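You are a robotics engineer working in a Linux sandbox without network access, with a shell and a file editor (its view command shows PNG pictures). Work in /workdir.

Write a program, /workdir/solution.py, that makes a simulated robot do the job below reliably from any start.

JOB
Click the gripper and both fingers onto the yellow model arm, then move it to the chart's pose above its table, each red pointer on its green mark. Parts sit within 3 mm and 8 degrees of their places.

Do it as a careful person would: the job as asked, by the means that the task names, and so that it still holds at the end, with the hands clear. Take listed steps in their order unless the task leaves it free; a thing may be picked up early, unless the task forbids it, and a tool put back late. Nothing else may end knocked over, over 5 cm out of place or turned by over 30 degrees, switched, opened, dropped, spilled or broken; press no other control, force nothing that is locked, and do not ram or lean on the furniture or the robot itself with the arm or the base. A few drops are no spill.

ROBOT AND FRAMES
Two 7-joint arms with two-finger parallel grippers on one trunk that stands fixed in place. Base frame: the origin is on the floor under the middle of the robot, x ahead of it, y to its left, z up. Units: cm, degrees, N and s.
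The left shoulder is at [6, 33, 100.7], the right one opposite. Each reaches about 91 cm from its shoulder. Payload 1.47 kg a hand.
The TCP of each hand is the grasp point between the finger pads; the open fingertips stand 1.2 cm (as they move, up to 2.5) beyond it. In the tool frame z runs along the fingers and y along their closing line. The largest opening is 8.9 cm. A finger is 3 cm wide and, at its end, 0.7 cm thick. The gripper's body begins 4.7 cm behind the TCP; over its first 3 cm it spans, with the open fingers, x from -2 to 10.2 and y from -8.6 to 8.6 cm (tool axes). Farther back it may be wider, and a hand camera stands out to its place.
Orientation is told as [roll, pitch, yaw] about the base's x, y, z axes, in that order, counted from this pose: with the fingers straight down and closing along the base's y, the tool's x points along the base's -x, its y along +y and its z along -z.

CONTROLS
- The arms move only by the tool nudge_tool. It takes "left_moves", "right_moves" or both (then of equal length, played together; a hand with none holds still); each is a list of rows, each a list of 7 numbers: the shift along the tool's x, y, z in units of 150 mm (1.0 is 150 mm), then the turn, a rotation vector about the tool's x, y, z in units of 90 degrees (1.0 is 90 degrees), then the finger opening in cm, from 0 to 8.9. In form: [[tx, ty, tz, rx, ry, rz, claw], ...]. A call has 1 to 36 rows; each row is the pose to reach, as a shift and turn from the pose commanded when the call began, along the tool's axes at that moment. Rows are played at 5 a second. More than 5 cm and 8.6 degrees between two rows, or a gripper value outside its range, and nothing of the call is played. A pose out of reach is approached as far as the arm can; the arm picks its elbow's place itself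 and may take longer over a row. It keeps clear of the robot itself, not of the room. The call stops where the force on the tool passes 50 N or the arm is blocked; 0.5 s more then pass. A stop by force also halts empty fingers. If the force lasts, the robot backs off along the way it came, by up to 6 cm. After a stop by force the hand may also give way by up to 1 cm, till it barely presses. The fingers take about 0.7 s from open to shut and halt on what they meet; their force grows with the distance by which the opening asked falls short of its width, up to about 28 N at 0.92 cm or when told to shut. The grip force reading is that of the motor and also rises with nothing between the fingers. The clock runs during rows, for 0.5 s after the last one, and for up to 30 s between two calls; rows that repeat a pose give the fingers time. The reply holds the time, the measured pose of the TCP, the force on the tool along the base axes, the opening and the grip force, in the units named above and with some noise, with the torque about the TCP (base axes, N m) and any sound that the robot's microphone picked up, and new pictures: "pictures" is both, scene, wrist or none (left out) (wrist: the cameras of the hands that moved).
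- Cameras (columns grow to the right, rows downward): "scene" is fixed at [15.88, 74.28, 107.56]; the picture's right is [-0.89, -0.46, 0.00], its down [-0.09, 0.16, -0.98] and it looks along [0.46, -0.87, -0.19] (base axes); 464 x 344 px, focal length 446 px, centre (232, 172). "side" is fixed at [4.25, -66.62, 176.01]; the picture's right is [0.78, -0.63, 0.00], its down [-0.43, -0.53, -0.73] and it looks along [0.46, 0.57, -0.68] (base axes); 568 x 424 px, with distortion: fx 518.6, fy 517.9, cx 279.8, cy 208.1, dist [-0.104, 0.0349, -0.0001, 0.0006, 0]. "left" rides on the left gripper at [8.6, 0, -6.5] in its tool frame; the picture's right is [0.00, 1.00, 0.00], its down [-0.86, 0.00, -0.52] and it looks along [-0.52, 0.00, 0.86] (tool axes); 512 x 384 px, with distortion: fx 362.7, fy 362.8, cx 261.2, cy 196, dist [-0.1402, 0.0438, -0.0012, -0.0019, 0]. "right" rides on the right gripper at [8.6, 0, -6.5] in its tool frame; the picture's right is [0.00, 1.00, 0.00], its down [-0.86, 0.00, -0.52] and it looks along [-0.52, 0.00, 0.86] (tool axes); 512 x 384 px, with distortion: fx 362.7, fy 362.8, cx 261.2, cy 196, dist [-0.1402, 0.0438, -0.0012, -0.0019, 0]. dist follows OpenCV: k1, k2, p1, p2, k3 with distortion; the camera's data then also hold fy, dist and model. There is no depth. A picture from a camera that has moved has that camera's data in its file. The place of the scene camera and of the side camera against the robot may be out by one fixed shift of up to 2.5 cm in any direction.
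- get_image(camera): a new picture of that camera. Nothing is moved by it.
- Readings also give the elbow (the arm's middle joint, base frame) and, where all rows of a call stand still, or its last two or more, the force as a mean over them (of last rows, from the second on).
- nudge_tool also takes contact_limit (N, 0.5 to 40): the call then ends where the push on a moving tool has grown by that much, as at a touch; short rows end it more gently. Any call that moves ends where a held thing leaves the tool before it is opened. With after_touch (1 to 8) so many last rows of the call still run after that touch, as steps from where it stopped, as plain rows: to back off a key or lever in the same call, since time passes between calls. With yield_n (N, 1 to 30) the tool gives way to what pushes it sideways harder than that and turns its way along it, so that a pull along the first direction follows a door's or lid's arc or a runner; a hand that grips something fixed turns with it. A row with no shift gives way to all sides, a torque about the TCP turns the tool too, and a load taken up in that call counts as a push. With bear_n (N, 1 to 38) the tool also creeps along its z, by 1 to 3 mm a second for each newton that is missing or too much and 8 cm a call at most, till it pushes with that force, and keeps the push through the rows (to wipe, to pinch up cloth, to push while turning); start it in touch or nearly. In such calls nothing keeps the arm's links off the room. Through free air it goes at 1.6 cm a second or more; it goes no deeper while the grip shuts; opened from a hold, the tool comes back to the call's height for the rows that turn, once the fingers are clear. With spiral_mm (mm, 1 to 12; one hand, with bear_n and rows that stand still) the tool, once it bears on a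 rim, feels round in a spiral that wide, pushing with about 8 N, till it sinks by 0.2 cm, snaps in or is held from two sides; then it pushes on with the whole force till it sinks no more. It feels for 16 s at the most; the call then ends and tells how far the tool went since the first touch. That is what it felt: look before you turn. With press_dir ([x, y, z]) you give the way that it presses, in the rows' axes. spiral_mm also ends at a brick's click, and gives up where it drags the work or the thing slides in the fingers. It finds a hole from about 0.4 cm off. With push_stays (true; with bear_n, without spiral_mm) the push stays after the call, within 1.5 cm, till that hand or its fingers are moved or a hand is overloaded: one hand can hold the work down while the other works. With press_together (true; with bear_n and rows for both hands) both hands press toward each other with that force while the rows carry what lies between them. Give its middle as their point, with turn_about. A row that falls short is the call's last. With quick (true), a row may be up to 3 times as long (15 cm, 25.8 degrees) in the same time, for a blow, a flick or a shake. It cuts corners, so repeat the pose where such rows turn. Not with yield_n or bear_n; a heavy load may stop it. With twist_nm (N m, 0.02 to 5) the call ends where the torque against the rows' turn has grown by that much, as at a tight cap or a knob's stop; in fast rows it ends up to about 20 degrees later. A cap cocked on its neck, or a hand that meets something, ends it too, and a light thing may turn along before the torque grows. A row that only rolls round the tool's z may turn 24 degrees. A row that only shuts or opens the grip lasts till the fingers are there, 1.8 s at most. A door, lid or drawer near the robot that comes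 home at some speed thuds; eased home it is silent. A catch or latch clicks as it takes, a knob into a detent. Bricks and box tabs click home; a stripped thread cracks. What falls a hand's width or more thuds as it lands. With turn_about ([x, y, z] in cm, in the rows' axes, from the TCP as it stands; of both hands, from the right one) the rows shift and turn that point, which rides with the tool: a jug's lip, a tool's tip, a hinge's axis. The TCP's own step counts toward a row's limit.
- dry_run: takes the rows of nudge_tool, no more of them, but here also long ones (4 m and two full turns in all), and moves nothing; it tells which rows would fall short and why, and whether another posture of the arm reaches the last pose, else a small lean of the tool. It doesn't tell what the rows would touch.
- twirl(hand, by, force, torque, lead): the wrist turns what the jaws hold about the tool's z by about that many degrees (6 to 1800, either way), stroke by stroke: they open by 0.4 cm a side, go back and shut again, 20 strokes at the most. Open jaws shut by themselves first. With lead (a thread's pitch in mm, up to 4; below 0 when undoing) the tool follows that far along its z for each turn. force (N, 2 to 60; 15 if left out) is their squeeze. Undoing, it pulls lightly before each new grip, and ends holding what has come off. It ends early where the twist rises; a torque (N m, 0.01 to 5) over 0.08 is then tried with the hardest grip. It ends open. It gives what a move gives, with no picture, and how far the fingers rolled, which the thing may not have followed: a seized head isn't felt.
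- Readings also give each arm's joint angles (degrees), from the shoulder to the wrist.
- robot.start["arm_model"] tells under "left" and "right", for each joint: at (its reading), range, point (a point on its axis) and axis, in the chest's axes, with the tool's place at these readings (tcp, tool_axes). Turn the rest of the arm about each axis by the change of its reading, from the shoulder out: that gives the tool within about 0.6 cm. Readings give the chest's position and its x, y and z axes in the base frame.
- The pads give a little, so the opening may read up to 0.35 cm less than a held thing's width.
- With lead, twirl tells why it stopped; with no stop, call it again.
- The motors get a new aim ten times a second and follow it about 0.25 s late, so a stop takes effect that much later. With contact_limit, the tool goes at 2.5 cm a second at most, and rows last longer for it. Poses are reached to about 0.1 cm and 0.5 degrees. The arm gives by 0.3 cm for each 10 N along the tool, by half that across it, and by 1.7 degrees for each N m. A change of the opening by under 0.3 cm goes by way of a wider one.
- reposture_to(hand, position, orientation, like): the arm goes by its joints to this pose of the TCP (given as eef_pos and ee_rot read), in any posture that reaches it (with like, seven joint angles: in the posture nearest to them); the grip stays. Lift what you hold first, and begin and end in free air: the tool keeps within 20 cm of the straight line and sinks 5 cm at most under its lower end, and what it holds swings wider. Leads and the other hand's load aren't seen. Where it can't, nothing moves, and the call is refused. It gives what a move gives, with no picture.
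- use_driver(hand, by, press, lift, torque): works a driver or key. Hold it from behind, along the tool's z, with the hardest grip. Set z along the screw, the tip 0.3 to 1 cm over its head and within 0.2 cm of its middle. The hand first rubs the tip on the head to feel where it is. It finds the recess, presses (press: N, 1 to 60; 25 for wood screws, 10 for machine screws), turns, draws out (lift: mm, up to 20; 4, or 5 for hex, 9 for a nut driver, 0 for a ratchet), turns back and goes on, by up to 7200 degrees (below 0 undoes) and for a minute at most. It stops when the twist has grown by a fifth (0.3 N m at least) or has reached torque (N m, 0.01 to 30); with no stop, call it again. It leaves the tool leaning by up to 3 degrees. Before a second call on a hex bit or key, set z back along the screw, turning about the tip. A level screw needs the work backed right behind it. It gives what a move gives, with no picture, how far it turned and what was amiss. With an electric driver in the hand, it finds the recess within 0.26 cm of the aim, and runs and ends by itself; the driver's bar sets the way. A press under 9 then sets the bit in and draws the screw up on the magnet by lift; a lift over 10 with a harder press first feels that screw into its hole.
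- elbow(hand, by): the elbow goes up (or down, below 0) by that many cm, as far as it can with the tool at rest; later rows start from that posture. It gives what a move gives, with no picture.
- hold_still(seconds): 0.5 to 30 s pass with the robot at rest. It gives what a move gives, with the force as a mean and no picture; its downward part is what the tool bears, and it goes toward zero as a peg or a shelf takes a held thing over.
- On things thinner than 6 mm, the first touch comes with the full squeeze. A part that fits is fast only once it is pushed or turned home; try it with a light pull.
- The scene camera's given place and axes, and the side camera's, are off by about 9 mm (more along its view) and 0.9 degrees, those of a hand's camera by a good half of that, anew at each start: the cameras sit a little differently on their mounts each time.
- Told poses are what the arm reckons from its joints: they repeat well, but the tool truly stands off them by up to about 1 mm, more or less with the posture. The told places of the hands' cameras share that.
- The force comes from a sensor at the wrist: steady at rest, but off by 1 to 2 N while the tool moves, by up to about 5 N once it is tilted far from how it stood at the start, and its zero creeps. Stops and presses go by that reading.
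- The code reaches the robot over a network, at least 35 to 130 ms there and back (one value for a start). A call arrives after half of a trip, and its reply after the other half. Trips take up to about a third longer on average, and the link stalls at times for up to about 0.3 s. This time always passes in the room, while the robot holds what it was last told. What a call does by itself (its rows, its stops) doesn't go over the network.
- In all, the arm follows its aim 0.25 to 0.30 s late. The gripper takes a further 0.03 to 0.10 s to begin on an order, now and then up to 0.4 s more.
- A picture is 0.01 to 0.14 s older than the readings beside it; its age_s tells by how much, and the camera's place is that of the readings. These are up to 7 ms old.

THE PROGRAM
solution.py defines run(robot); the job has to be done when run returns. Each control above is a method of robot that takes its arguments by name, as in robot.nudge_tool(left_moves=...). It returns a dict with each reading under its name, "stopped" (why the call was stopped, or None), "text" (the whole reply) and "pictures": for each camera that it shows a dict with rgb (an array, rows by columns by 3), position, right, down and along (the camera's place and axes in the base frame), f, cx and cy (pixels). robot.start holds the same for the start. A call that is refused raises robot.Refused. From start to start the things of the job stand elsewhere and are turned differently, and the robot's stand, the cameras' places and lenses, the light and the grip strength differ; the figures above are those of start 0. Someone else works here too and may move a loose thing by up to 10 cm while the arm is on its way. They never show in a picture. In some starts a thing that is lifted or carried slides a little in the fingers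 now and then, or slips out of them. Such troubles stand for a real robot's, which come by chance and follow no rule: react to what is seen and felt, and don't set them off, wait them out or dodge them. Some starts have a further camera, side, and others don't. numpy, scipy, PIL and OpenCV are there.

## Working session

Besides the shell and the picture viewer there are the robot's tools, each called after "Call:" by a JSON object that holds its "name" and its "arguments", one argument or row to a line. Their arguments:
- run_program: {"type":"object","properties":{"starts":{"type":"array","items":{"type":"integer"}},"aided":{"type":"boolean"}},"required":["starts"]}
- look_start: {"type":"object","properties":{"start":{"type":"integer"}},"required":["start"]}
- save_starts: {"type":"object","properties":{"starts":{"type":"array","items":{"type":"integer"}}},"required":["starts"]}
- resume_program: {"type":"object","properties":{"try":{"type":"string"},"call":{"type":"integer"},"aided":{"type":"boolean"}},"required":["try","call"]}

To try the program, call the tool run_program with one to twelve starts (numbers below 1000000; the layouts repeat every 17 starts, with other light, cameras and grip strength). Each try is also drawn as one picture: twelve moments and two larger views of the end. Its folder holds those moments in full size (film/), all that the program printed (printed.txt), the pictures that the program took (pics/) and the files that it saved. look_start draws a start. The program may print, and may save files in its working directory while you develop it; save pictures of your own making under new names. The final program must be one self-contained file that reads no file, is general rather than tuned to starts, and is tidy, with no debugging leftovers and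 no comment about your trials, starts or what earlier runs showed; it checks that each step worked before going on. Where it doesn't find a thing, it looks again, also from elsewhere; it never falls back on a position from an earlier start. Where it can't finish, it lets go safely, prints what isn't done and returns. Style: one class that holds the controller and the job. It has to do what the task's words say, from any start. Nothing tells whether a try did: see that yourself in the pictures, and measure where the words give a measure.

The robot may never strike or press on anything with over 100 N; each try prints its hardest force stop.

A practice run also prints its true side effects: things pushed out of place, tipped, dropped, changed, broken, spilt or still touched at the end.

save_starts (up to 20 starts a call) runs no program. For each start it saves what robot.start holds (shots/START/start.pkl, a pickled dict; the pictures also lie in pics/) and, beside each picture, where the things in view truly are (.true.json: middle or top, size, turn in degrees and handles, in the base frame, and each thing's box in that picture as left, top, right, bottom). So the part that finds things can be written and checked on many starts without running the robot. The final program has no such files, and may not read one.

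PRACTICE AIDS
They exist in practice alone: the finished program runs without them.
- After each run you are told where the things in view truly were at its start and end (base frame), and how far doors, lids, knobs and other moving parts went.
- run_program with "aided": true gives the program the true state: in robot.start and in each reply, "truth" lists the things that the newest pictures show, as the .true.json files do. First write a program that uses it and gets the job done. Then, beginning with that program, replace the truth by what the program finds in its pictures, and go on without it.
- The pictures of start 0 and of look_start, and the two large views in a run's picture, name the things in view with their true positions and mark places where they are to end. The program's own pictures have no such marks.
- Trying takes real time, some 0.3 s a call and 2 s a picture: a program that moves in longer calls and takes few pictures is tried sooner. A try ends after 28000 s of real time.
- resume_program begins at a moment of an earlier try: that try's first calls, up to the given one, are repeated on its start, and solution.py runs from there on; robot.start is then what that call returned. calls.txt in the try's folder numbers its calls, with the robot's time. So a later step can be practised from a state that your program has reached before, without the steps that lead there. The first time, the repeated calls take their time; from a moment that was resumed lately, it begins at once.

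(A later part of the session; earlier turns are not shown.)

```bash
cd /workdir/dev; cat src/d_cam.py src/d_edge.py src/f_room.py
```

```text
# ---------------------------------------------------------------------------- pictures

def make_view(picture, hand=None, tool=None, opening=None):
    left, _, right = np.linalg.svd(np.column_stack([picture["right"], picture["down"], picture["along"]]))
    told = frame(picture["position"], left @ right)
    rgb = np.asarray(picture["rgb"], np.float32)
    return SimpleNamespace(
        rgb=rgb, log=np.log(rgb + 8), told=told, pose=told, hand=hand, tool=tool, opening=opening,
        focal=np.array([picture["f"], picture.get("fy", picture["f"])]),
        centre=np.array([picture["cx"], picture["cy"]]), dist=np.array(picture.get("dist", np.zeros(5)), float))


def project(view, points, pose=None):
    """Pixels of the points; those behind or far beside the camera land outside the picture."""
    pose = view.pose if pose is None else pose
    local = (np.asarray(points, float) - pose[:3, 3]) @ pose[:3, :3]
    depth = np.maximum(local[..., 2], 1e-3)
    x, y = np.clip(local[..., 0] / depth, -1.5, 1.5), np.clip(local[..., 1] / depth, -1.5, 1.5)
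    k1, k2, p1, p2, k3 = view.dist
    r = x * x + y * y
    gain = 1 + r * (k1 + r * (k2 + r * k3))
    bent = [x * gain + 2 * p1 * x * y + p2 * (r + 2 * x * x), y * gain + p1 * (r + 2 * y * y) + 2 * p2 * x * y]
    return np.stack(bent, -1) * view.focal + view.centre


def in_picture(view, pixels, border=2):
    height, width = view.rgb.shape[:2]
    return ((pixels >= border) & (pixels <= np.array([width, height]) - 1 - border)).all(-1)


def sample(image, pixels, mode=cv2.INTER_LINEAR):
    """The image's values at a 2-D array of pixel positions."""
    pixels = pixels.astype(np.float32)
    return cv2.remap(image, pixels[..., 0], pixels[..., 1], mode, borderMode=cv2.BORDER_REPLICATE)


def silhouette(view, solids, grow):
    """Mask of the pixels that the solids cover."""
    mask = np.zeros(view.rgb.shape[:2], np.uint8)
    for s in solids:
        points = surface([s], 1.5)
        points = points[apply(inv(view.pose), points)[:, 2] > 1]
        if len(points) > 2:
            cv2.fillConvexPoly(mask, cv2.convexHull(project(view, points).round().astype(np.int32)), 1)
    return cv2.dilate(mask, np.ones((2 * grow + 1,) * 2, np.uint8))


def own_fingers(view):
    solids = hand_solids(view.opening)
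    return placed(view.tool, solids[:2] + solids[8:])


def plan_grid(low, high, cell, height):
    """Points of a level grid; its rows run along x and its columns along y."""
    x, y = np.meshgrid(np.arange(low[0], high[0], cell), np.arange(low[1], high[1], cell), indexing="ij")
    return np.stack([x, y, np.full_like(x, height)], -1)


def from_above(view, grid, covered):
    """The log picture laid onto the grid, and where that is valid."""
    pixels = project(view, grid)
    valid = in_picture(view, pixels) & (sample(covered, pixels, cv2.INTER_NEAREST) == 0)
    return sample(view.log, pixels, cv2.INTER_CUBIC), valid


def blur(image, sigma):
    return cv2.GaussianBlur(image, (0, 0), sigma)


def warmth(log):
    return log[..., 0] - log[..., 2]


# ---------------------------------------------------------------------------- the pegboard

def dark_dots(view, height, low, high, covered):
    """Small round dark spots on the level plane at that height."""
    cell = 0.08
    grid = plan_grid(low, high, cell, height)
    image, valid = from_above(view, grid, covered)
    grey = image.mean(2)
    smooth = blur(grey, 1.7)
    xx, yy, xy = (cv2.Sobel(smooth, cv2.CV_32F, *order) for order in ((2, 0), (0, 2), (1, 1)))
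    weaker = (xx + yy) / 2 - np.hypot((xx - yy) / 2, xy)
    depth = blur(grey, 4.0) - smooth
    found = (depth == cv2.dilate(depth, np.ones((9, 9), np.uint8))) & (depth > 0.015) & (weaker > 0.25 * (xx + yy))
    found &= cv2.erode(valid.astype(np.uint8), np.ones((9, 9), np.uint8), borderValue=0) > 0
    rows, columns = np.nonzero(found)
    spots = grid[rows, columns]
    for axis, (dr, dc) in enumerate(((1, 0), (0, 1))):
        before, at, after = (depth[rows + k * dr, columns + k * dc] for k in (-1, 0, 1))
        spots[:, axis] += cell * (before - after) / (2 * (before - 2 * at + after) - 1e-9)
    return spots


def hole_lattice(spots):
    """The spots that lie on one square lattice of the board's pitch, and their indices in it."""
    if len(spots) < 30:
        return None
    flat = spots[:, :2]
    pairs = cKDTree(flat).query_pairs(1.14 * PITCH, output_type="ndarray")
    steps = (flat[pairs[:, 1]] - flat[pairs[:, 0]]) @ [1, 1j]
    pairs, steps = pairs[abs(steps) > 0.86 * PITCH], steps[abs(steps) > 0.86 * PITCH]
    if len(steps) < 30:
        return None
    fourth = (steps / abs(steps)) ** 4
    heading = max(np.exp(1j * np.linspace(0, 2 * np.pi, 36)), key=lambda h: (abs(fourth - h) < 0.4).sum())
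    square = abs(fourth - heading) < 0.5
    step = np.median(abs(steps[square])) * np.exp(1j * np.angle(fourth[square].sum()) / 4)
    links = np.bincount(pairs[square].ravel(), minlength=len(flat))
    support = [links[near].sum() for near in cKDTree(flat).query_ball_point(flat, 2.5 * PITCH)]
    seed = flat[np.argmax(support * (links >= 3))]
    index = ((flat - seed) @ [1, 1j]) / step
    index = np.c_[index.real, index.imag]
    for radius in (2.5, 4, 6, 9, 13, 26, 26):
        keep = (abs(index - index.round()).max(1) < 0.13) & (np.linalg.norm(index, axis=1) < radius) & (links >= 1)
        if keep.sum() < 8:
            return None
        terms = np.c_[flat - seed, np.ones(len(flat))]
        if radius > 6:
            terms = np.c_[terms, terms[:, :2] ** 2, terms[:, 0] * terms[:, 1]]
        index = terms @ np.linalg.lstsq(terms[keep], index[keep].round(), rcond=None)[0]
    keep = (abs(index - index.round()).max(1) < 0.1) & (links >= 2)
    return (spots[keep], index[keep].round().astype(int)) if keep.sum() >= 30 else None


def hole_points(index):
    return FIRST_HOLE + PITCH * np.c_[index, np.zeros(len(index))]


def fit_level_pose(local, seen):
    """The level pose that carries the local points onto the seen ones."""
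    a, b = ((p[:, :2] - p[:, :2].mean(0)) @ [1, 1j] for p in (local, seen))
    pose = turn(Z, np.degrees(np.angle(np.vdot(a, b))))
    pose[:3, 3] = (seen - apply(pose, local)).mean(0)
    return pose


def match_board(view, spots, index, covered):
    """Tries every way to lay the board over the lattice; gives the best one's pose and its score."""
    rim, outward = outline(BOARD, 1.0)
    rim = apply(BOARD.pose, rim + 0.5 * Z)
    probes = np.r_[rim - 0.45 * outward, rim + 1.5 * outward - Z]
    wanted = np.r_[-np.ones(len(rim)), np.ones(len(rim))]
    grey = np.median(warmth(sample(view.log, project(view, spots)[None])))
    best = (None, -1.0)
    for _ in range(4):
        index = index[:, ::-1] * [-1, 1]
        index = index - index.min(0)
        table = np.zeros(index.max(0) + 2 * np.array(HOLES), np.float32)
        table[tuple((index + HOLES).T)] = 1
        free = distance(hole_points(np.indices(HOLES).reshape(2, -1).T) + 0.2 * Z, FIXTURE).reshape(HOLES) > 0
        votes = cv2.matchTemplate(table, np.where(free, 1, -3).astype(np.float32), cv2.TM_CCORR)
        for place in np.argsort(-votes, axis=None)[:6]:
            local = index + HOLES - np.unravel_index(place, votes.shape)
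            on = ((local >= 0) & (local < HOLES)).all(1)
            kit = fit_level_pose(hole_points(local[on]), spots[on])
            points = apply(kit, probes)
            pixels = project(view, points)
            seen = in_picture(view, pixels) & (sample(covered, pixels[None], cv2.INTER_NEAREST)[0] == 0)
            seen &= ~hidden(view.pose[:3, 3], points, kit_solids(kit, PARKED))
            woody = np.clip((warmth(sample(view.log, pixels[None]))[0] - grey) / 0.15 - 1, -1, 1)
            score = votes.flat[place] / free.sum() * (woody * wanted)[seen].sum() / len(probes)
            if score > best[1]:
                best = (kit, score)
    return best


def board_holes(view, kit, joints):
    """The board's holes that the view shows, as points of the kit and as pixels."""
    covered = silhouette(view, own_fingers(view) + kit_solids(kit, joints), 3)
    corners = apply(kit @ BOARD.pose, outline(BOARD, 2.0)[0])
    lattice = hole_lattice(dark_dots(view, kit[2, 3], corners.min(0) - 1.5, corners.max(0) + 1.5, covered))
    if lattice is None:
        return None
    spots, index = lattice
    local = (apply(inv(kit), spots) - FIRST_HOLE)[:, :2] / PITCH
    index = min(((index @ np.linalg.matrix_power([[0, 1], [-1, 0]], k)) for k in range(4)),
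                key=lambda turned: np.var(local - turned, axis=0).sum())
    start = np.median(local - index, axis=0)
    options = [index + start.round().astype(int) + (i, j) for i in (-1, 0, 1) for j in (-1, 0, 1)]
    index = max(options, key=lambda option: ((option >= 0) & (option < HOLES)).all(1).sum()
                - 4 * np.abs(np.median(local - option, axis=0)).max())
    on = ((index >= 0) & (index < HOLES)).all(1)
    return hole_points(index[on]), project(view, spots[on])


def calibrate(sightings, kit):
    """The kit's pose and each hand camera's offset from its told place, from views of the board's holes."""
    def unpack(v):
        mounts = {hand: small_move(v[4 + 6 * k:10 + 6 * k]) for k, hand in enumerate(HANDS)}
        return kit @ small_move(np.r_[v[:3], 0, 0, v[3]]), mounts

    def errors(v):
        board, mounts = unpack(v)
        out = [v[4:16] / np.tile([0.4] * 3 + [0.5] * 3, 2)]
        for k, (view, points, pixels) in enumerate(sightings):
            wobble = v[16 + 6 * k:22 + 6 * k]
            miss = project(view, apply(board, points), view.told @ small_move(wobble) @ mounts[view.hand]) - pixels
            miss /= np.sqrt(1 + (miss ** 2).sum(1, keepdims=True) / softness ** 2) ** 0.5
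            out += [miss.ravel() / 0.25, wobble / ([0.025] * 3 + [0.04] * 3)]
        return np.concatenate(out)

    values = np.zeros(16 + 6 * len(sightings))
    for softness in (20.0, 0.4):
        values = least_squares(errors, values, method="lm", xtol=1e-4, ftol=1e-5).x
    return unpack(values)


# ---------------------------------------------------------------------------- fitting solids to pictures

def find_edges(view, pixels, normals, reach):
    """How far along its normal each pixel's best edge lies, and how clear that edge is (0 to 1)."""
    steps = np.arange(-reach - 1, reach + 1.01, 0.5)
    lines = pixels[:, None] + normals[:, None] * steps[:, None]
    along = normals[:, None, ::-1] * [-1, 1]
    profile = sum(sample(view.rgb, lines + side * along, cv2.INTER_CUBIC) for side in (-1.4, 0, 1.4)) / 3
    slope = np.linalg.norm(profile[:, 2:] - profile[:, :-2], axis=2)
    clarity = 1 - np.exp(-(slope[:, 1:-1] / (4 + 0.09 * profile[:, 2:-2].mean(2))) ** 2 / 2)
    clarity *= (slope[:, 1:-1] >= slope[:, :-2]) & (slope[:, 1:-1] > slope[:, 2:])
    best = np.argmax(clarity * slope[:, 1:-1] ** 0.3 * np.exp(-(steps[2:-2] / reach) ** 2), axis=1)
    rows = np.arange(len(pixels))
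    before, at, after = (slope[rows, best + k] for k in range(3))
    between = np.clip((before - after) / (2 * (before - 2 * at + after) - 1e-6), -0.5, 0.5)
    return steps[best + 2] + 0.5 * between, clarity[rows, best]


def shown_contours(view, solids, others):
    """The solids' edge points that the view shows: their solid's number, place in it, pixel and normal."""
    eye = view.pose[:3, 3]
    far = min(np.linalg.norm(s.pose[:3, 3] - eye) for s in solids)
    spacing = 0.1 * 2 ** np.round(np.log2(max(1.0, far / 12, max(s.half.max() for s in solids) / 2)))
    parts = [contours([s], eye, spacing) for s in solids]
    owners = np.concatenate([np.full(len(points), k) for k, (points, _) in enumerate(parts)])
    local = np.concatenate([apply(inv(s.pose), points) / s.half for s, (points, _) in zip(solids, parts)])
    points, directions = (np.concatenate(column) for column in zip(*parts))
    pixels = project(view, points)
    along = project(view, points + 0.02 * directions) - pixels
    keep = in_picture(view, pixels, 4) & (np.linalg.norm(along, axis=1) > 0.004 * view.focal[0] / far)
    keep[keep] = ~hidden(eye, points[keep], solids + others + own_fingers(view), 0.1)
    return owners[keep], local[keep], pixels[keep], unit(along[keep])[:, ::-1] * [-1, 1]


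def fit_edges(views, model, spread, others=(), reaches=(6, 4, 2.5, 1.5, 1.5)):
    """Fits the values of a model, which gives solids for them, to the edges in the views.

    The values start from zero and are expected within their spread. Gives them with each view's share of found edges.
    """
    values, spread = np.zeros(len(spread)), np.asarray(spread, float)
    for reach in reaches:
        trials = [model(values + 0.01 * nudge) for nudge in np.r_[[0 * spread], np.eye(len(spread))]]
        maps = np.array([[s.pose[:3] * [*s.half, 1] for s in solids] for solids in trials])
        slopes, offsets, weights, shares = [np.zeros((0, len(spread)))], [[]], [[]], []
        for view in views:
            owners, local, pixels, normals = shown_contours(view, trials[0], list(others))
            if len(owners) < 8:
                shares.append(np.nan)
                continue
            offset, clarity = find_edges(view, pixels, normals, reach)
            moved = np.einsum("tnij,nj->tni", maps[1:, owners], np.c_[local, np.ones(len(local))])
            slopes.append(((project(view, moved) - pixels) * normals).sum(2).T / 0.01)
            offsets.append(offset)
            weights.append(clarity * min(1.0, 150 / len(owners)))
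            shares.append(np.mean(clarity * np.exp(-(offset / 1.2) ** 2)))
        slopes, offsets, weights = np.concatenate(slopes), np.concatenate(offsets), np.concatenate(weights)
        step = 0 * values
        for _ in range(5):
            trust = weights / (1 + ((offsets - slopes @ step) / (0.4 * reach)) ** 2) ** 2
            step = np.linalg.solve((slopes.T * trust) @ slopes + np.diag(spread ** -2.0),
                                   (slopes.T * trust) @ offsets - values / spread ** 2)
        values = values + step
    return values, np.array(shares)


# ---------------------------------------------------------------------------- the room round the kit

TABLE = 74.0
TALLEST = 27.5
GROUND_SPARE = 0.3  # The ground's height is known well, so a hand may come nearer to it than to other things.
MAP_CELL = 1.0
MAP = plan_grid((0, -100), (115, 100), MAP_CELL, TABLE)
# Per hand: where its camera stands, what it looks at (both in the kit's frame) and how it is rolled.
SURVEY = {
    "right": [((-27, -14, 36), (-8, -10, 0), -10), ((-22, -30, 36), (-9, -25, 0), -50),
              ((-9, -32, 30), (-5, -10, 0), 0), ((-13, -10, 34), (-8, -10, 0), -130), ((-26, 2, 26), (-7, -9, 0), -70)],
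    "left": [((-28, 2, 34), (-10, -2, 0), 10), ((-14, 24, 31), (-5, 2, 0), -10), ((-8, 17, 35), (-1, 8, 0), 150),
             ((-15, -3, 34), (-11, -4, 0), 130), ((-24, -14, 26), (-6, -5, 0), 70)]}


def disc(radius):
    return cv2.getStructuringElement(cv2.MORPH_ELLIPSE, (2 * radius + 1,) * 2)


def on_map(values, points):
    cells = np.clip(((points[..., :2] - MAP[0, 0, :2]) / MAP_CELL).round().astype(int), 0, np.array(MAP.shape[:2]) - 1)
    return values[cells[..., 0], cells[..., 1]]


def bare_table(view, kit, joints):
    """The cells of the map where the view shows plain wood."""
    covered = silhouette(view, own_fingers(view) + kit_solids(kit, joints), 3)
    image, valid = from_above(view, MAP, covered)
    board = valid & (distance(MAP + 0.5 * Z, placed(kit, [BOARD])) < 0)
    if board.sum() < 30:
        return np.zeros(MAP.shape[:2], bool)
    tint = warmth(image) - np.median(warmth(image)[board])
    wood = valid & (tint > 0.25) & (tint < 1.0) & (image.mean(2) > np.median(image.mean(2)[board]) - 0.7)
    return cv2.morphologyEx(wood.astype(np.uint8), cv2.MORPH_OPEN, disc(2)) > 0


def room_heights(bare, front, left):
    """How high things may stand on each cell.

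    Whatever is not known as bare rises from its edge more steeply than the leaning chart does, and upright at its sides.
    """
    bare = cv2.morphologyEx((bare | (MAP[..., 0] < front)).astype(np.uint8), cv2.MORPH_CLOSE, disc(4))
    heights = np.minimum(TALLEST, 2.2 * MAP_CELL * cv2.distanceTransform(1 - bare, cv2.DIST_L2, 3))
    walls = cv2.dilate(heights * (MAP[..., 1] < left), np.ones((1, 19), np.uint8)) * (1 - bare)
    return np.maximum(heights, walls)
```

```bash
cd /workdir/dev; cat src/e_kin.py src/g_find.py; cat devbase.py e9.py summ.py harness.py
```

```text
# ---------------------------------------------------------------------------- the robot's arms

FINGERS_DOWN = frame(axes=np.diag([-1.0, 1.0, -1.0]))
# Balls round the arm and the hand: the link, the place seen from the shoulder with all joints at zero, the radius.
BALLS = np.array([
    [0, 0, 0, 0, 7.5], [1, 0, 7, 0, 7], [1, 0, 6, 9, 6], [1, 0, 0, 16, 6], [2, 1, 0, 23, 6], [2, 5.3, 0, 29.3, 6],
    [3, 5.3, -8.5, 29.3, 6], [3, 1, -5.5, 35, 5.2], [3, -2.5, 0, 39, 5.2], [4, -2.5, 0, 45, 5.2], [4, -2.5, 0, 50, 5.2],
    [4, -2.5, -1, 57, 4.8], [4, -2.5, -4.5, 55, 4.8], [4, -2.5, -7, 59.5, 4.5], [4, -2.5, -7, 63.5, 4.8],
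    [5, -2.5, 0, 63.5, 5.2], [5, -10.1, 0, 61.5, 5.6], [5, -9, 0, 68, 5.6], [6, -10.1, 0, 74, 5.2]])
HAND_BALLS = np.array([[0, 0, -12, 6.5], [0, 0, -5.5, 8.5], [0, 0, 0, 5.5], [8.5, 0, -8.5, 3.5]])
BALL_LINKS = np.r_[BALLS[:, 0], np.full(len(HAND_BALLS), 7)].astype(int)
BALL_RADII = np.r_[BALLS[:, 4], HAND_BALLS[:, 3]]


def make_chain(start, hand):
    model = start["arm_model"][hand]
    chest = frame(start["chest position"], np.transpose(start["chest axes"]))
    left, _, right = np.linalg.svd(np.transpose(model["tool_axes"]))
    axes = unit(model["axis"] @ chest[:3, :3].T)
    low, high = np.transpose(model["range"])
    chain = SimpleNamespace(axes=axes, skews=np.cross(np.eye(3), axes[:, None]), points=apply(chest, model["point"]),
                            at=np.array(model["at"]), low=low, high=high, tool=chest @ frame(model["tcp"], left @ right))
    upright = link_poses(chain, np.zeros((1, 7)))[0]
    chain.balls = np.r_[[apply(inv(upright[int(link)]), chain.points[0] + chest[:3, :3] @ place) for link, *place, _ in BALLS],
                        HAND_BALLS[:, :3]]
    return chain


def link_poses(chain, postures):
    """For each posture, how the seven links have moved from where the chain has them, and the tool's pose."""
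    angles = np.radians(postures - chain.at)[..., None, None]
    poses = np.tile(np.eye(4), (len(postures), 8, 1, 1))
    poses[:, :7, :3, :3] += np.sin(angles) * chain.skews + (1 - np.cos(angles)) * (chain.skews @ chain.skews)
    poses[:, :7, :3, 3] = chain.points - (poses[:, :7, :3, :3] @ chain.points[..., None])[..., 0]
    poses[:, 7] = chain.tool
    for k in range(1, 8):
        poses[:, k] = poses[:, k - 1] @ poses[:, k]
    return poses


def tool_poses(chain, postures):
    return link_poses(chain, np.reshape(postures, (-1, 7)))[:, 7]


def arm_balls(chain, postures):
    poses = link_poses(chain, np.reshape(postures, (-1, 7)))[:, BALL_LINKS]
    return (poses[..., :3, :3] @ chain.balls[..., None])[..., 0] + poses[..., :3, 3]


def joint_step(chain, postures, goals, damping):
    """The least joint motion toward the goal poses, as the arm itself picks it; also the miss and the Jacobian."""
    poses = link_poses(chain, postures)
    tools, axes = poses[:, 7], (poses[:, :7, :3, :3] @ chain.axes[..., None])[..., 0]
    points = (poses[:, :7, :3, :3] @ chain.points[..., None])[..., 0] + poses[:, :7, :3, 3]
    spin = goals[..., :3, :3] @ np.swapaxes(tools[:, :3, :3], 1, 2)
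    sine = (spin[:, [2, 0, 1], [1, 2, 0]] - spin[:, [1, 2, 0], [2, 0, 1]]) / 2
    size = np.linalg.norm(sine, axis=1, keepdims=True) + 1e-9
    angle = np.arctan2(size, (np.trace(spin, axis1=1, axis2=2)[:, None] - 1) / 2)
    miss = np.c_[(goals[..., :3, 3] - tools[:, :3, 3]) / 30, sine / size * angle]
    jacobian = np.concatenate([np.cross(axes, tools[:, None, :3, 3] - points) / 30, axes], 2)
    gram = np.swapaxes(jacobian, 1, 2) @ jacobian
    step = np.degrees(jacobian @ np.linalg.solve(gram + damping * np.eye(6), miss[..., None]))[..., 0]
    step *= np.minimum(1, 25 / (np.abs(step).max(1, keepdims=True) + 1e-9))
    return step, np.linalg.norm(miss, axis=1), gram


def strain(chain, postures, gram):
    """How awkward each posture is; infinite near a joint's end or where the arm is stretched or folded."""
    room = np.minimum(postures - chain.low, chain.high - postures)
    room[:, 3] = np.minimum(postures[:, 3] - 24, 180 - postures[:, 3])
    agility = np.sqrt(np.abs(np.linalg.eigvalsh(gram)[:, 0]))
    cost = (np.maximum(0, 40 - room) ** 2).sum(1) / 500 + np.maximum(0, 0.25 - agility) * 12
    cost += (postures[:, 2] / 90) ** 2 * 0.6
    return np.where((room.min(1) > 15) & (agility > 0.07) & (np.abs(postures[:, 2]) < 125), cost, np.inf)


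def solve_postures(chain, goals, now):
    """Several postures for each goal pose, with their strain."""
    toward = goals[:, :3, 3] - 25 * goals[:, :3, 2] - chain.points[0]
    heading = np.degrees(np.arctan2(toward[:, 1], toward[:, 0])) * chain.axes[0, 2]
    seeds = np.array([[swing, -abs(swing) / 3, -swing * 0.8, 110, roll, bend, 0]
                      for swing in (-40, 0, 40, 80) for roll, bend in ((0, 70), (-120, 60), (120, 60), (0, -40))], float)
    seeds = seeds + heading[:, None, None] * np.eye(7)[0]
    postures = np.concatenate([seeds, np.tile(now, (len(goals), 1, 1))], 1)
    count = postures.shape[1]
    postures, goals = postures.reshape(-1, 7), np.repeat(goals, count, 0)
    for k in range(26):
        step, miss, gram = joint_step(chain, postures, goals, 0.02 if k < 14 else 1e-4)
        postures = postures + step
        postures[:, ::2] = (postures[:, ::2] + 180) % 360 - 180
        postures[:, 1::2] = np.clip(postures[:, 1::2], chain.low[1::2] + [16, 40, 16], chain.high[1::2] - 16)
    cost = np.where(miss < 1e-3, strain(chain, postures, gram), np.inf)
    return postures.reshape(-1, count, 7), cost.reshape(-1, count)


def parking_posture(chain, now):
    """An easy posture with the hand raised beside its shoulder, clear of the table."""
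    side = np.sign(chain.points[0, 1])
    goals = np.array([shift(24, side * 52, 114) @ turn(Z, yaw) @ FINGERS_DOWN for yaw in range(0, 360, 45)])
    postures, costs = solve_postures(chain, goals, now)
    return postures.reshape(-1, 7)[np.argmin(costs + np.abs(postures - now).max(2) / 200)]


def follow(chain, postures, path):
    """The postures that the arm goes through along the path from each of these, and the worst strain."""
    trail, worst = [], np.zeros(len(postures))
    for goal in path:
        for _ in range(3):
            step, miss, gram = joint_step(chain, postures, goal, 1e-4)
            postures = postures + step
        worst = np.maximum(worst, np.where(miss < 2e-3, strain(chain, postures, gram), np.inf))
        trail.append(postures)
    return np.stack(trail, 1), worst


def straight(corners, step=3.0):
    """Postures along straight lines in joint space."""
    lines = [np.linspace(a, b, int(np.abs((b - a) * [1, 1, 1, 0.8, 0.6, 0.6, 0.3]).max() / step) + 2)
             for a, b in zip(corners, corners[1:])]
    return np.concatenate(lines)


# ---------------------------------------------------------------------------- finding loose things

SEARCH_CELL = 0.14


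def edge_field(views, grid):
    """The mean direction of the edges that the views show on a level grid, as doubled angles."""
    total, count = np.zeros(grid.shape[:2], np.complex64), np.zeros(grid.shape[:2], np.float32)
    size = grid.shape[1::-1]
    coarse = cv2.resize(grid, (size[0] // 6, size[1] // 6))
    for view in views:
        pixels = cv2.resize(project(view, coarse).astype(np.float32), size)
        valid = in_picture(view, pixels, 3) & (sample(view.covered, pixels, cv2.INTER_NEAREST) == 0)
        image = blur(sample(view.log, pixels), 0.6)
        along_x, along_y = (cv2.Sobel(image, cv2.CV_32F, *order, scale=0.25) for order in ((0, 1), (1, 0)))
        doubled = (along_x ** 2 - along_y ** 2).sum(2) + 2j * (along_x * along_y).sum(2)
        total += valid * doubled / (abs(doubled) + 0.03)
        count += valid
    return total / (count + 0.7)


def rectangles(field, size, turns):
    """For each cell, how well a rectangle of that size fits there at best, and at which of the turns."""
    reach = int(np.hypot(*size) / 2 / SEARCH_CELL) + 3
    rim, normals = rounded_rectangle(size[0] / 2, size[1] / 2, 0.0, 0.05)
    weights = normals[:, :2] ** 2 / (normals[:, :2] ** 2).sum(0) @ [0.5, -0.5]
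    scores = []
    for yaw in turns:
        kernel = np.zeros((2 * reach + 1,) * 2, np.float32)
        np.add.at(kernel, tuple((apply(turn(Z, yaw), rim)[:, :2] / SEARCH_CELL).round().astype(int).T + reach), weights)
        scores.append(cv2.filter2D((field * np.complex64(np.exp(-2j * np.radians(yaw)))).real, -1, kernel))
    return np.max(scores, 0), np.asarray(turns)[np.argmax(scores, 0)]


def guesses(views, kind, rest, low, high, level):
    """Likely poses of a thing that rests that way on a level between two corners, each with its merit."""
    pose = resting(kind, rest)
    size = 2 * np.abs(pose[:3, :3]) @ kind.solids[0].half
    grid = plan_grid(low - size.max(), high + size.max(), SEARCH_CELL, level + middle(kind, pose)[2] + size[2] / 2)
    turns = np.arange(0, 90 if abs(size[0] - size[1]) < 0.2 else 180, 15 if size[:2].max() < 3 else 6)
    score, yaw = rectangles(edge_field(views, grid), size[:2], turns)
    peaks = (score == cv2.dilate(score, np.ones((13, 13), np.uint8))) & (score > 0.2)
    peaks &= ((grid[..., :2] >= low) & (grid[..., :2] <= high)).all(2)
    return [(merit, shift(x, y, level) @ turn(Z, angle) @ pose)
            for merit, (x, y, _), angle in zip(score[peaks], grid[peaks], yaw[peaks])]


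def mean_share(shares):
    seen = shares[np.isfinite(shares)]
    return seen.mean() if len(seen) else np.nan


def refine(views, kind, pose, others, spread=(0.4, 0.4, 0.07, 10), reaches=(3, 2, 1.5)):
    """Slides and turns a resting thing till it fits the views; gives its pose and the share of its edges found."""
    centre = shift(*middle(kind, pose))

    def moved(v):
        return centre @ shift(*v[:3]) @ turn(Z, v[3]) @ inv(centre) @ pose

    values, shares = fit_edges(views, lambda v: drawn(kind, moved(v)), spread, others, reaches)
    return moved(values), mean_share(shares)


def colours_at(views, points, others):
    """The log colour at each point in each view; not a number where the view doesn't show it."""
    colours = np.full((len(views), len(points), 3), np.nan)
    for view, row in zip(views, colours):
        pixels = project(view, points)
        seen = in_picture(view, pixels) & ~hidden(view.pose[:3, 3], points, others + own_fingers(view), 0.12)
        row[seen] = sample(view.log, pixels[None])[0][seen]
    return colours


def stands_out(views, kind, pose, others):
    """Whether the thing has the colour of its kind, compared with the ground round it."""
    inside = apply(pose @ kind.solids[0].pose, (np.indices((3, 3, 3)).reshape(3, -1).T - 1) * kind.solids[0].half * 0.6)
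    ground = middle(kind, pose) + outline(cylinder(np.eye(4), kind.solids[0].half.max() + 2.5, 1), 1.0)[0]
    ground[:, 2] = lowest(drawn(kind, pose))
    own, near = (colours_at(views, points, solids).reshape(-1, 3)
                 for points, solids in ((inside, others), (ground, others + placed(pose, kind.solids))))
    if min(np.isfinite(own).sum(), np.isfinite(near).sum()) < 30:
        return False
    own, near = np.nanmedian(own, axis=0), np.nanmedian(near, axis=0)
    return (own.mean() < near.mean() - 0.35) == (kind is GRIPPER)


def openings_seen(views, pose, others):
    """How clearly the views show the gripper's two holes and its socket where that pose puts them."""
    solids, total = others + placed(pose, GRIPPER.solids), 0.0
    for seat, (across, along) in [(seat, (0.7, 0.7)) for seat in FINGER_SEATS] + [(np.eye(4), (0.9, 1.3))]:
        spots = np.array([[1, 0, 0], [-1, 0, 0], [0, 1, 0], [0, -1, 0]]) * [across, along, 0]
        shade = colours_at(views, apply(pose @ seat, np.r_[0.2 * spots, spots]), solids).mean(2)
        shade = shade[np.isfinite(shade).all(1)]
        dips = np.abs(np.median(shade[:, 4:], axis=1) - np.median(shade[:, :4], axis=1))
        total += np.clip(dips - 0.1, -0.1, 0.2).sum() / (len(dips) + 1)
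    return total


def peg_seen(views, pose, others):
    """How much a lying finger's peg, where that pose puts it, differs in colour from what is on both sides of it."""
    across = np.array([-0.6, -0.5, -0.2, -0.1, 0, 0.1, 0.2, 0.5, 0.6])[:, None] * unit(np.cross(Z, pose[:3, 2]))
    points = apply(pose, [(0, 0, -depth) for depth in (0.35, 0.5, 0.65)])[:, None] + across
    rows = colours_at(views, points.reshape(-1, 3), others + placed(pose, FINGER.solids[:1])).reshape(-1, len(across), 3)
    contrasts = [np.linalg.norm(rows[:, 2:-2] - side.mean(1, keepdims=True), axis=2).mean(1) for side in (rows[:, :2], rows[:, -2:])]
    return np.nan_to_num(mean_share(np.minimum(*contrasts)), nan=0.2)


def settle(views, kind, pose, others):
    """Of the poses that fill the same box as this one, the one that the views bear out best, with its share."""
    centre = shift(*middle(kind, pose))
    lying = kind is FINGER and abs(pose[2, 2]) < 0.5
    yaws = (0, 180) if lying else (0, 30, 60) if kind is FINGER else (0,)
    fits = [refine(views, kind, centre @ turn(Z, yaw) @ inv(centre) @ pose, others) for yaw in yaws]
    pose, share = max(fits, key=lambda fit: peg_seen(views, fit[0], others) if lying else np.nan_to_num(fit[1]))
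    if kind is GRIPPER:
        body = kind.solids[0].pose
        rolled = [pose @ body @ turn(Y, roll) @ inv(body) for roll in range(0, 360, 90)]
        pose, share = refine(views, kind, max(rolled, key=lambda option: openings_seen(views, option, others)), others)
    return pose, share


def green_marks(views, kit, joints, others):
    """For each joint, the turn that brings its pointer onto the green mark; not a number where none is seen."""
    angles, turns = np.arange(-180, 180, 2.0), []
    for link, centre, axis, pointer in DIALS:
        ring = centre + Rotation.from_rotvec(np.radians(angles)[:, None] * axis).apply(pointer)
        colours = colours_at(views, apply(link_frames(kit, joints)[link], ring), others)
        green = colours[..., 1] - colours[..., ::2].max(2) > 0.18
        share = green.sum(0) / (np.isfinite(colours[..., 0]).sum(0) + 0.5)
        peak = angles[np.argmax(sum(np.roll(share, k) for k in range(-4, 5)))]
        offsets = (angles - peak + 180) % 360 - 180
        share = share * (abs(offsets) < 22)
        turns.append(peak + offsets @ share / share.sum() if share.sum() > 1.5 else np.nan)
    return np.array(turns)
import pickle, time, traceback
np.set_printoptions(precision=2,suppress=True,linewidth=200)
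class Spy:
    def __init__(s,r): s.r=r; s.start=r.start; s.Refused=r.Refused; s.truth=r.start.get('truth'); s.n=0; s.wait=0; s.log=open('log.txt','w')
    def say(s,*a): print(*a,file=s.log,flush=True)
    def __getattr__(s,name):
        def f(**k):
            t=time.time(); s.n+=1
            try: rep=getattr(s.r,name)(**k)
            except s.r.Refused as e: s.say('   [%d %s] REFUSED'%(s.n,name),str(e)[:150]); raise
            finally: s.wait+=time.time()-t
            if rep.get('truth'): s.truth=rep['truth']
            ex=[l[:130] for l in rep['text'].split('\n') if not l.startswith(('left_','right_','chest','t:','taken','left joints allow','right joints allow','stops so far')) and l]
            if ex: s.say('   [%d %s]'%(s.n,name),ex)
            return rep
        return f
_refine,_fit,_settle=refine,fit_edges,settle
LAST=[None]
def fit_edges(*a,**k):
    r=_fit(*a,**k); LAST[0]=r; return r
class Dev(ModelArmJob):
    def __init__(s,robot):
        s.all=[]; s.t0=time.time(); s.tag=''
        super().__init__(Spy(robot)); s.say=s.robot.say
    def picture(s,hand):
        v=super().picture(hand); v.truth=s.robot.truth; v.q=s.posture(hand); v.call=s.robot.n; v.tag=s.tag; v.joints=s.joints.copy(); v.seated=list(s.seated)
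        v.held=s.held and (s.held.kind.name,s.held.grip.copy()); v.loose=[(t.kind.name,t.pose.copy()) for t in s.loose]; s.all.append(v); return v
    def err(s,kind,pose):
        T=[t for t in s.robot.truth or [] if t['name'].endswith(kind.name)]
        if not T: return ''
        c=apply(pose,[0,0,1.1]) if kind is FINGER else middle(kind,pose)
        t=min(T,key=lambda t:np.linalg.norm(c-t['centre']))
        return 'err %s tilt %s/%.0f'%(c-t['centre'],t.get('tilt'),np.degrees(np.arccos(np.clip(pose[2,2],-1,1))))
    def tj(s):
        d={t['name'].split()[-1]:t['now'] for t in s.robot.truth or [] if 'now' in t}
        return [d.get(k) for k in('turret','boom','forearm','wrist','flange')]
    def dump(s,**more):
        vs=[]
        for v in s.all:
            d={k:x for k,x in vars(v).items() if k not in('log','covered')}; d['rgb']=d['rgb'].astype(np.uint8); vs.append(d)
        pickle.dump(dict(views=vs,kit=s.kit,mounts=s.mounts,lens=s.lens,bare=s.bare,heights=s.heights,table=s.table,**more),open('dump.pkl','wb'))
        print('real %.0f s, robot %.0f s; calls %d, pics %d'%(time.time()-s.t0,s.robot.wait,s.robot.n,len(s.all)))
def _wrap(name,after):
    f=getattr(ModelArmJob,name)
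    def g(s,*a,**k):
        old=s.tag; n0=s.robot.n; t0=time.time(); w0=s.robot.wait; pre=s.held and s.held.grip.copy()
        if name not in('measure_grip','measure_seat','choose','route','reach','look'): s.tag=name
        try: r=f(s,*a,**k)
        finally: s.tag=old
        m=after(s,r,pre,*a)
        if m is not None: s.say('%s [%d-%d v%d cpu %.0f]'%(name,n0,s.robot.n,len(s.all)-1,time.time()-t0-s.robot.wait+w0),m)
        return r
    setattr(Dev,name,g)
_wrap('survey',lambda s,r,p,*a:(s.kit[:3,3],len(r)))
_wrap('take_stock',lambda s,r,p,*a:' | '.join('%s %s z%.1f m%.2f %s'%(t.kind.name,t.pose[:2,3]-s.kit[:2,3],t.pose[2,2],t.merit,s.err(t.kind,t.pose)) for t in s.loose))
_wrap('read_goal',lambda s,r,p,*a:s.goal)
_wrap('inspect',lambda s,r,p,*a:(s.joints,s.tj(),green_marks(r,s.kit,s.joints,s.obstacles())))
_wrap('pick',lambda s,r,p,c:(r,c[0].hand,'total %.1f lean %.0f open %.1f'%(c[0].total,np.degrees(np.arccos(np.clip(-c[0].path[0][2,2],-1,1))),c[0].opening),LAST[0][1],s.held and s.held.width))
_wrap('measure_grip',lambda s,r,p,v:(difference(np.eye(4),s.held.grip@inv(p))[4:5],s.held.grip[:3,3]-p[:3,3],s.err(s.held.kind,v.tool@s.held.grip)))
_wrap('measure_seat',lambda s,r,p,v,i:(i,LAST[0]))
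_wrap('seat',lambda s,r,p:s.seated)
_wrap('parts_seen',lambda s,r,p,v:(s.seated,r))
_wrap('turn_joints',lambda s,r,p,*a:(r,a[1],s.joints,s.tj()))
_wrap('check',lambda s,r,p:r)
_wrap('forget_moved',lambda s,r,p,v:r or None)
for _n in('put_down','recover','search_near','find_again','shift_part'): _wrap(_n,lambda s,r,p,*a:'')
_wrap('route',lambda s,r,p,*a:'NO ROUTE' if r is None else None)
_wrap('look',lambda s,r,p,*a:'NO VIEW' if not r else None)
def run(robot):
    j=Dev(robot)
    try: j.run()
    finally: j.dump()
import sys,glob,re
for d in sorted(glob.glob(f'/workdir/runs/{sys.argv[1]}_*'),key=lambda d:int(d.split('start')[-1])):
    L=open(d+'/log.txt').read(); P=open(d+'/printed.txt').read().strip().split('\n')
    c=lambda p:len(re.findall(p,L,re.M))
    print(d.split('/')[-1],'picks %d/%d tries %d drops %d shift %d again %d insp %d noroute %d noview %d refused %d pop %d leant %d turns %d |'%(c(r'^pick.*\(True'),c('^pick'),c('^measure_grip'),c('^recover'),c('^shift_part'),c('^find_again'),c('^inspect'),c('NO ROUTE'),c('NO VIEW'),c('REFUSED'),c('pop'),c('leant'),c('^turn_joints')),' / '.join(p[:60] for p in P if not p.startswith('real')))
from load import *
import time
_j=open('/workdir/dev/src/z_job.py').read()
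exec(compile(_j,'/workdir/dev/src/z_job.py','exec'))
KINDS={k.name:k for k in(GRIPPER,FINGER,STAND)}
class Fake:
    class Refused(Exception): pass
    def __init__(s,n): s.start=pickle.load(open(f'/workdir/shots/{n%17}/start.pkl','rb'))
def job(d,k=-1):
    D=loaddump(d); n=int(d.split('start')[-1]); j=ModelArmJob(Fake(n)); v=D.views[k]
    j.kit,j.mounts,j.bare,j.heights,j.table=D.kit,D.mounts,D.bare,D.heights,D.table
    j.joints,j.seated=v.joints.copy(),list(v.seated)
    j.loose=[SimpleNamespace(kind=KINDS[a],pose=p,merit=1) for a,p in v.loose]
    j.reply=dict(j.reply)
    for h in HANDS: put(j,h,v.q if h==v.hand else j.parking[h])
    return j,D
def put(j,h,q):
    T=tool_poses(j.chains[h],q)[0]
    j.reply[h+'_joint angles']=list(q); j.reply[h+'_eef_pos']=T[:3,3]; j.reply[h+'_ee_rot']=roll_pitch_yaw(T@FINGERS_DOWN); j.aim[h]=T
```

```bash
cd /workdir/runs; cut -c1-260 022_start19/log.txt | grep -v "^   \[" | head -90; cat /workdir/dev/load.py
```

```text
survey [2-45 v9 cpu 6] (array([66.5 , -4.84, 74.97]), 10)
take_stock [45-45 v9 cpu 13] gripper [-19.38  -2.94] z1.0 m1.58 err [ 0.02 -0.08  0.05] tilt 0/0 | parts block [-8.82 14.75] z1.0 m1.46 err [-0.02 -0.09  0.  ] tilt 0/0 | finger [-8.01 -0.64] z1.0 m1.26 err [-0.   -0.08 -0.02] tilt 0/0 | finger [-17.51  -8.31]
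parts_seen [52-52 v11 cpu 0] ([False, False, False], array([0.11, 0.01, 0.01]))
inspect [45-52 v11 cpu 1] (array([ 29.99, -60.53, 119.98, -59.81,   0.11]), [30.0, -60.0, 120.0, -60.0, 0.0], array([-60.52,  89.6 , -62.  , 149.65,  82.52]))
read_goal [45-52 v11 cpu 1] [-30.  30.  60.  90.  90.]
pick [52-63 v13 cpu 0] (True, 'left', 'total 2.1 lean 30 open 4.8', array([0.94]), 2.6)
measure_grip [67-67 v14 cpu 0] (array([-0.2]), array([-0.01, -0.01,  0.02]), 'err [ 0.    0.01 -0.1 ] tilt 0/0')
measure_seat [67-67 v14 cpu 0] (0, (array([0., 0., 0., 0., 0.]), array([nan])))
parts_seen [74-74 v15 cpu 0] ([True, False, False], array([0.95, 0.01, 0.09]))
seat [63-74 v15 cpu 1] [True, False, False]
pick [74-87 v17 cpu 1] (True, 'left', 'total 2.5 lean 30 open 3.4', array([0.79]), 1.2)
take_stock [108-108 v20 cpu 1] parts block [-8.82 14.75] z1.0 m1.46 err [-0.02 -0.09  0.  ] tilt 0/0 | finger [-17.51  -8.31] z1.0 m1.21 err [ 0.09 -0.05 -0.05] tilt 0/0 | finger [-7.51 -5.01] z1.0 m1.23 err [-0.   -0.05  0.03] tilt 0/0
search_near [91-108 v20 cpu 1] 
recover [89-108 v20 cpu 1] 
put_down [89-108 v20 cpu 2] 
seat [87-108 v20 cpu 2] [True, False, False]
parts_seen [116-116 v22 cpu 0] ([True, False, False], array([0.9 , 0.04, 0.04]))
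inspect [108-116 v22 cpu 3] (array([ 30.21, -60.5 , 120.03, -59.31,   5.53]), [30.0, -60.0, 120.0, -60.4, 0.1], array([-61.  ,  90.4 , -62.  , 149.65,  85.08]))
pick [116-127 v24 cpu 0] (True, 'left', 'total 2.6 lean 30 open 3.4', array([0.82]), 1.2)
measure_grip [133-133 v25 cpu 0] (array([1.28]), array([-0.26,  0.07,  0.36]), 'err [-0.07  0.06 -0.49] tilt 0/1')
measure_seat [133-133 v25 cpu 0] (1, (array([-0.09, -0.03,  0.  , -0.07, -0.74]), array([0.65])))
parts_seen [140-140 v26 cpu 0] ([True, True, False], array([0.81, 0.72, 0.04]))
seat [127-140 v26 cpu 1] [True, True, False]
pick [140-152 v28 cpu 0] (True, 'left', 'total 5.4 lean 60 open 3.4', array([0.7]), 1.2)
measure_grip [158-158 v29 cpu 0] (array([-0.08]), array([-0.01, -0.02, -0.03]), 'err [-0.03 -0.04 -0.05] tilt 1/1')
measure_seat [158-158 v29 cpu 0] (2, (array([ 0.05, -0.07,  0.01,  0.34, -0.16]), array([0.57])))
parts_seen [164-164 v30 cpu 0] ([True, True, True], array([0.8 , 0.63, 0.76]))
seat [152-164 v30 cpu 1] [True, True, True]
turn_joints [164-172 v30 cpu 1] (True, 4, array([ 30.21, -60.5 , 120.03, -59.31,  90.  ]), [30.1, -60.0, 120.0, -59.7, 90.3])
turn_joints [172-182 v30 cpu 1] (True, 3, array([-30.,  30.,  60.,  90.,  90.]), [-29.8, 30.0, 60.3, 89.7, 90.0])
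parts_seen [192-192 v32 cpu 0] ([True, True, True], array([0.83, 0.79, 0.9 ]))
inspect [182-192 v32 cpu 4] (array([-29.96,  30.3 ,  59.78,  89.88,  91.16]), [-29.8, 30.0, 60.3, 89.7, 90.0], array([-0.42,  2.43, -0.92, -2.  ,  1.07]))
check [192-192 v32 cpu 0] True
import glob,os,pickle,sys
_d=os.path.dirname(os.path.abspath(__file__))
_src=''.join(open(f).read() for f in sorted(glob.glob(_d+'/src/[a-y]_*.py')))
open('/workdir/tmp/_all.py','w').write(_src)
exec(compile(_src,'/workdir/tmp/_all.py','exec'))
from PIL import Image
R0=np.diag([-1.,1.,-1.])
def toolpose(d,h): return frame(d[h+'_eef_pos'],Rotation.from_euler('xyz',d[h+'_ee_rot'],degrees=True).as_matrix()@R0)
def oldview(f):
    d=pickle.load(open(f,'rb')); h=list(d['pictures'])[0]
    return make_view(d['pictures'][h],h,toolpose(d['last'],h),d['last'][h+'_width'])
def startview(s,h):
    d=pickle.load(open(f'/workdir/shots/{s}/start.pkl','rb'))
    return make_view(d['pictures'][h],h,toolpose(d,h),d[h+'_width'])
def big(view,k=3,gain=1): return cv2.resize(np.clip(view.rgb*gain,0,255).astype(np.uint8),None,fx=k,fy=k,interpolation=cv2.INTER_CUBIC)
def dots(im,px,k=3,col=(255,0,0),r=1):
    for p in px: cv2.circle(im,tuple(int(v) for v in np.round((p+0.5)*k-0.5)),r,col,-1) if r else im.__setitem__((int(np.clip(round((p[1]+.5)*k-.5),0,im.shape[0]-1)),int(np.clip(round((p[0]+.5)*k-.5),0,im.shape[1]-1))),col)
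def wire(im,view,solids,k=3,col=(255,0,0),occ=None,r=0):
    for s in solids:
        p,n=outline(s,0.1); P=[apply(s.pose,p+Z*s.half[2]*e) for e in(-1,1)]
        P=np.concatenate(P); P=P[~hidden(view.pose[:3,3],P,occ or solids,0.15)]
        px=project(view,P); dots(im,px[in_picture(view,px)],k,col,r)
def save(ims,cols=2,f='/workdir/tmp/a.png'):
    H=max(i.shape[0] for i in ims);W=max(i.shape[1] for i in ims)
    S=np.zeros((H*((len(ims)+cols-1)//cols),W*cols,3),np.uint8)
    for k,i in enumerate(ims): S[k//cols*H:k//cols*H+i.shape[0],k%cols*W:k%cols*W+i.shape[1]]=i
    Image.fromarray(S).save(f)
def loaddump(d):
    D=pickle.load(open(d+'/dump.pkl','rb')); vs=[]
    for v in D['views']:
        v=SimpleNamespace(**v); v.rgb=v.rgb.astype(np.float32); v.log=np.log(v.rgb+8); v.pose=v.told@D['mounts'][v.hand]; vs.append(v)
    D['views']=vs; return SimpleNamespace(**D)
np.set_printoptions(precision=2,suppress=True,linewidth=200)
def rd(s): return sorted(glob.glob(f'/workdir/runs/009_start{s}')+glob.glob(f'/workdir/runs/01[01]_start{s}'))[0]
def trueP(D): return np.array([[t['pivot'] for v in D.views for t in v.truth if t['name']=='model arm boom'][0][:2]+[75.]][0])
def draw(im,view,solids,k=3,col=(255,0,0),occ=(),sp=0.12,r=0):
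    p,_=contours(solids,view.pose[:3,3],sp); p=p[~hidden(view.pose[:3,3],p,list(solids)+list(occ),0.1)]
    px=project(view,p); dots(im,px[in_picture(view,px)],k,col,r)
def around(im,view,pt,w,h=None,k=3):
    h=h or w; c=((project(view,np.array(pt,float))+.5)*k).astype(int)
    im=cv2.copyMakeBorder(im,h,h,w,w,cv2.BORDER_CONSTANT); c=np.clip(c,0,[im.shape[1]-2*w,im.shape[0]-2*h])
    return im[c[1]+h-h//2:c[1]+h+h//2,c[0]+w-w//2:c[0]+w+w//2]
def recal(s):
    D=loaddump(rd(s)); f=f'/workdir/tmp/cal{s}.pkl'
    if not os.path.exists(f):
        K=shift(*trueP(D)); S=[]
        for v in D.views:
            v.pose=v.told; h=board_holes(v,K,PARKED)
            if h and np.allclose(np.ptp(h[0],axis=0)[:2]/PITCH,np.array(HOLES)-1): S.append((v,*h))
        pickle.dump(calibrate(S,K),open(f,'wb'))
    D.kit,D.mounts=pickle.load(open(f,'rb'))
    for v in D.views: v.pose=v.told@D.mounts[v.hand]
    return D
```

```bash
cd /workdir/runs; cut -c1-220 022_start24/log.txt | head -90
```

```text
survey [2-46 v9 cpu 7] (array([56.41, -4.72, 75.02]), 10)
take_stock [46-46 v9 cpu 12] gripper [-20.03 -26.37] z1.0 m1.68 err [-0.02  0.11 -0.02] tilt 0/0 | parts block [-8.68 14.9 ] z1.0 m1.54 err [0.03 0.18 0.  ] tilt 0/0 | finger [-16.11   9.72] z1.0 m1.32 err [ 0.    0.1  -
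parts_seen [53-53 v11 cpu 0] ([False, False, False], array([0.13, 0.11, 0.06]))
inspect [46-53 v11 cpu 1] (array([ 30.41, -60.  , 120.06, -59.71,   0.19]), [30.0, -60.0, 120.0, -60.0, 0.0], array([-60.  ,  92.  , -59.39, 148.48,  89.26]))
read_goal [46-53 v11 cpu 1] [-30.  30.  60.  90.  90.]
pick [53-63 v13 cpu 0] (True, 'left', 'total 1.1 lean 15 open 4.8', array([0.87]), 2.59)
measure_grip [67-67 v14 cpu 0] (array([0.01]), array([ 0.02, -0.07, -0.01]), 'err [ 0.03  0.02 -0.  ] tilt 0/0')
measure_seat [67-67 v14 cpu 0] (0, (array([0.02, 0.04, 0.  , 0.07, 0.  ]), array([0.63])))
   [69 nudge_tool] ['heard: snap']
parts_seen [73-73 v15 cpu 0] ([True, False, False], array([0.81, 0.04, 0.22]))
seat [63-73 v15 cpu 1] [True, False, False]
pick [73-88 v17 cpu 1] (True, 'right', 'total 1.9 lean 0 open 3.4', array([0.63]), 1.19)
measure_grip [94-94 v18 cpu 0] (array([0.56]), array([-0.07,  0.13,  0.45]), 'err [-0.24  0.13 -0.49] tilt 0/0')
measure_seat [94-94 v18 cpu 0] (1, (array([-0.14,  0.01, -0.  , -0.37, -0.31]), array([0.82])))
   [96 nudge_tool] ["stopped in row 15 (right hand): the force on the tool changed by as much as was asked; the commanded pose now lies on the row's li"]
   [97 nudge_tool] ['heard: snap']
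parts_seen [101-101 v19 cpu 0] ([True, True, False], array([0.74, 0.88, 0.07]))
seat [88-101 v19 cpu 1] [True, True, False]
pick [101-113 v21 cpu 0] (True, 'right', 'total 2.5 lean 15 open 3.4', array([0.83]), 1.19)
measure_grip [119-119 v22 cpu 0] (array([-0.14]), array([-0.  ,  0.  ,  0.01]), 'err [-0.06  0.05  0.02] tilt 0/1')
measure_seat [119-119 v22 cpu 0] (2, (array([-0.16, -0.01, -0.04,  0.11,  0.38]), array([0.76])))
   [121 nudge_tool] ['heard: snap']
parts_seen [125-125 v23 cpu 0] ([True, True, True], array([0.8 , 0.81, 0.87]))
seat [113-125 v23 cpu 0] [True, True, True]
   [131 nudge_tool] ['heard: click, click, click']
turn_joints [125-133 v23 cpu 3] (True, 4, array([ 30.41, -60.  , 120.06, -59.71,  90.  ]), [30.0, -60.0, 120.0, -59.9, 89.7])
route [136-136 v23 cpu 4] NO ROUTE
route [136-136 v23 cpu 3] NO ROUTE
route [136-136 v23 cpu 4] NO ROUTE
route [136-136 v23 cpu 2] NO ROUTE
route [136-136 v23 cpu 2] NO ROUTE
   [139 reposture_to] REFUSED it found no way there; nothing moved
   [147 nudge_tool] ['heard: click, click, click, click']
   [148 nudge_tool] ['heard: click, click, click, click']
turn_joints [133-150 v23 cpu 17] (True, 3, array([-30.,  30.,  60.,  90.,  90.]), [-29.9, 29.6, 60.5, 89.6, 90.0])
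parts_seen [160-160 v25 cpu 0] ([True, True, True], array([0.77, 0.82, 0.87]))
inspect [150-160 v25 cpu 4] (array([-30.21,  29.62,  60.66,  89.49,  90.61]), [-29.9, 29.6, 60.5, 89.6, 90.0], array([-1.8 ,  2.  ,  1.  ,  0.09,  1.  ]))
check [160-160 v25 cpu 0] True
```

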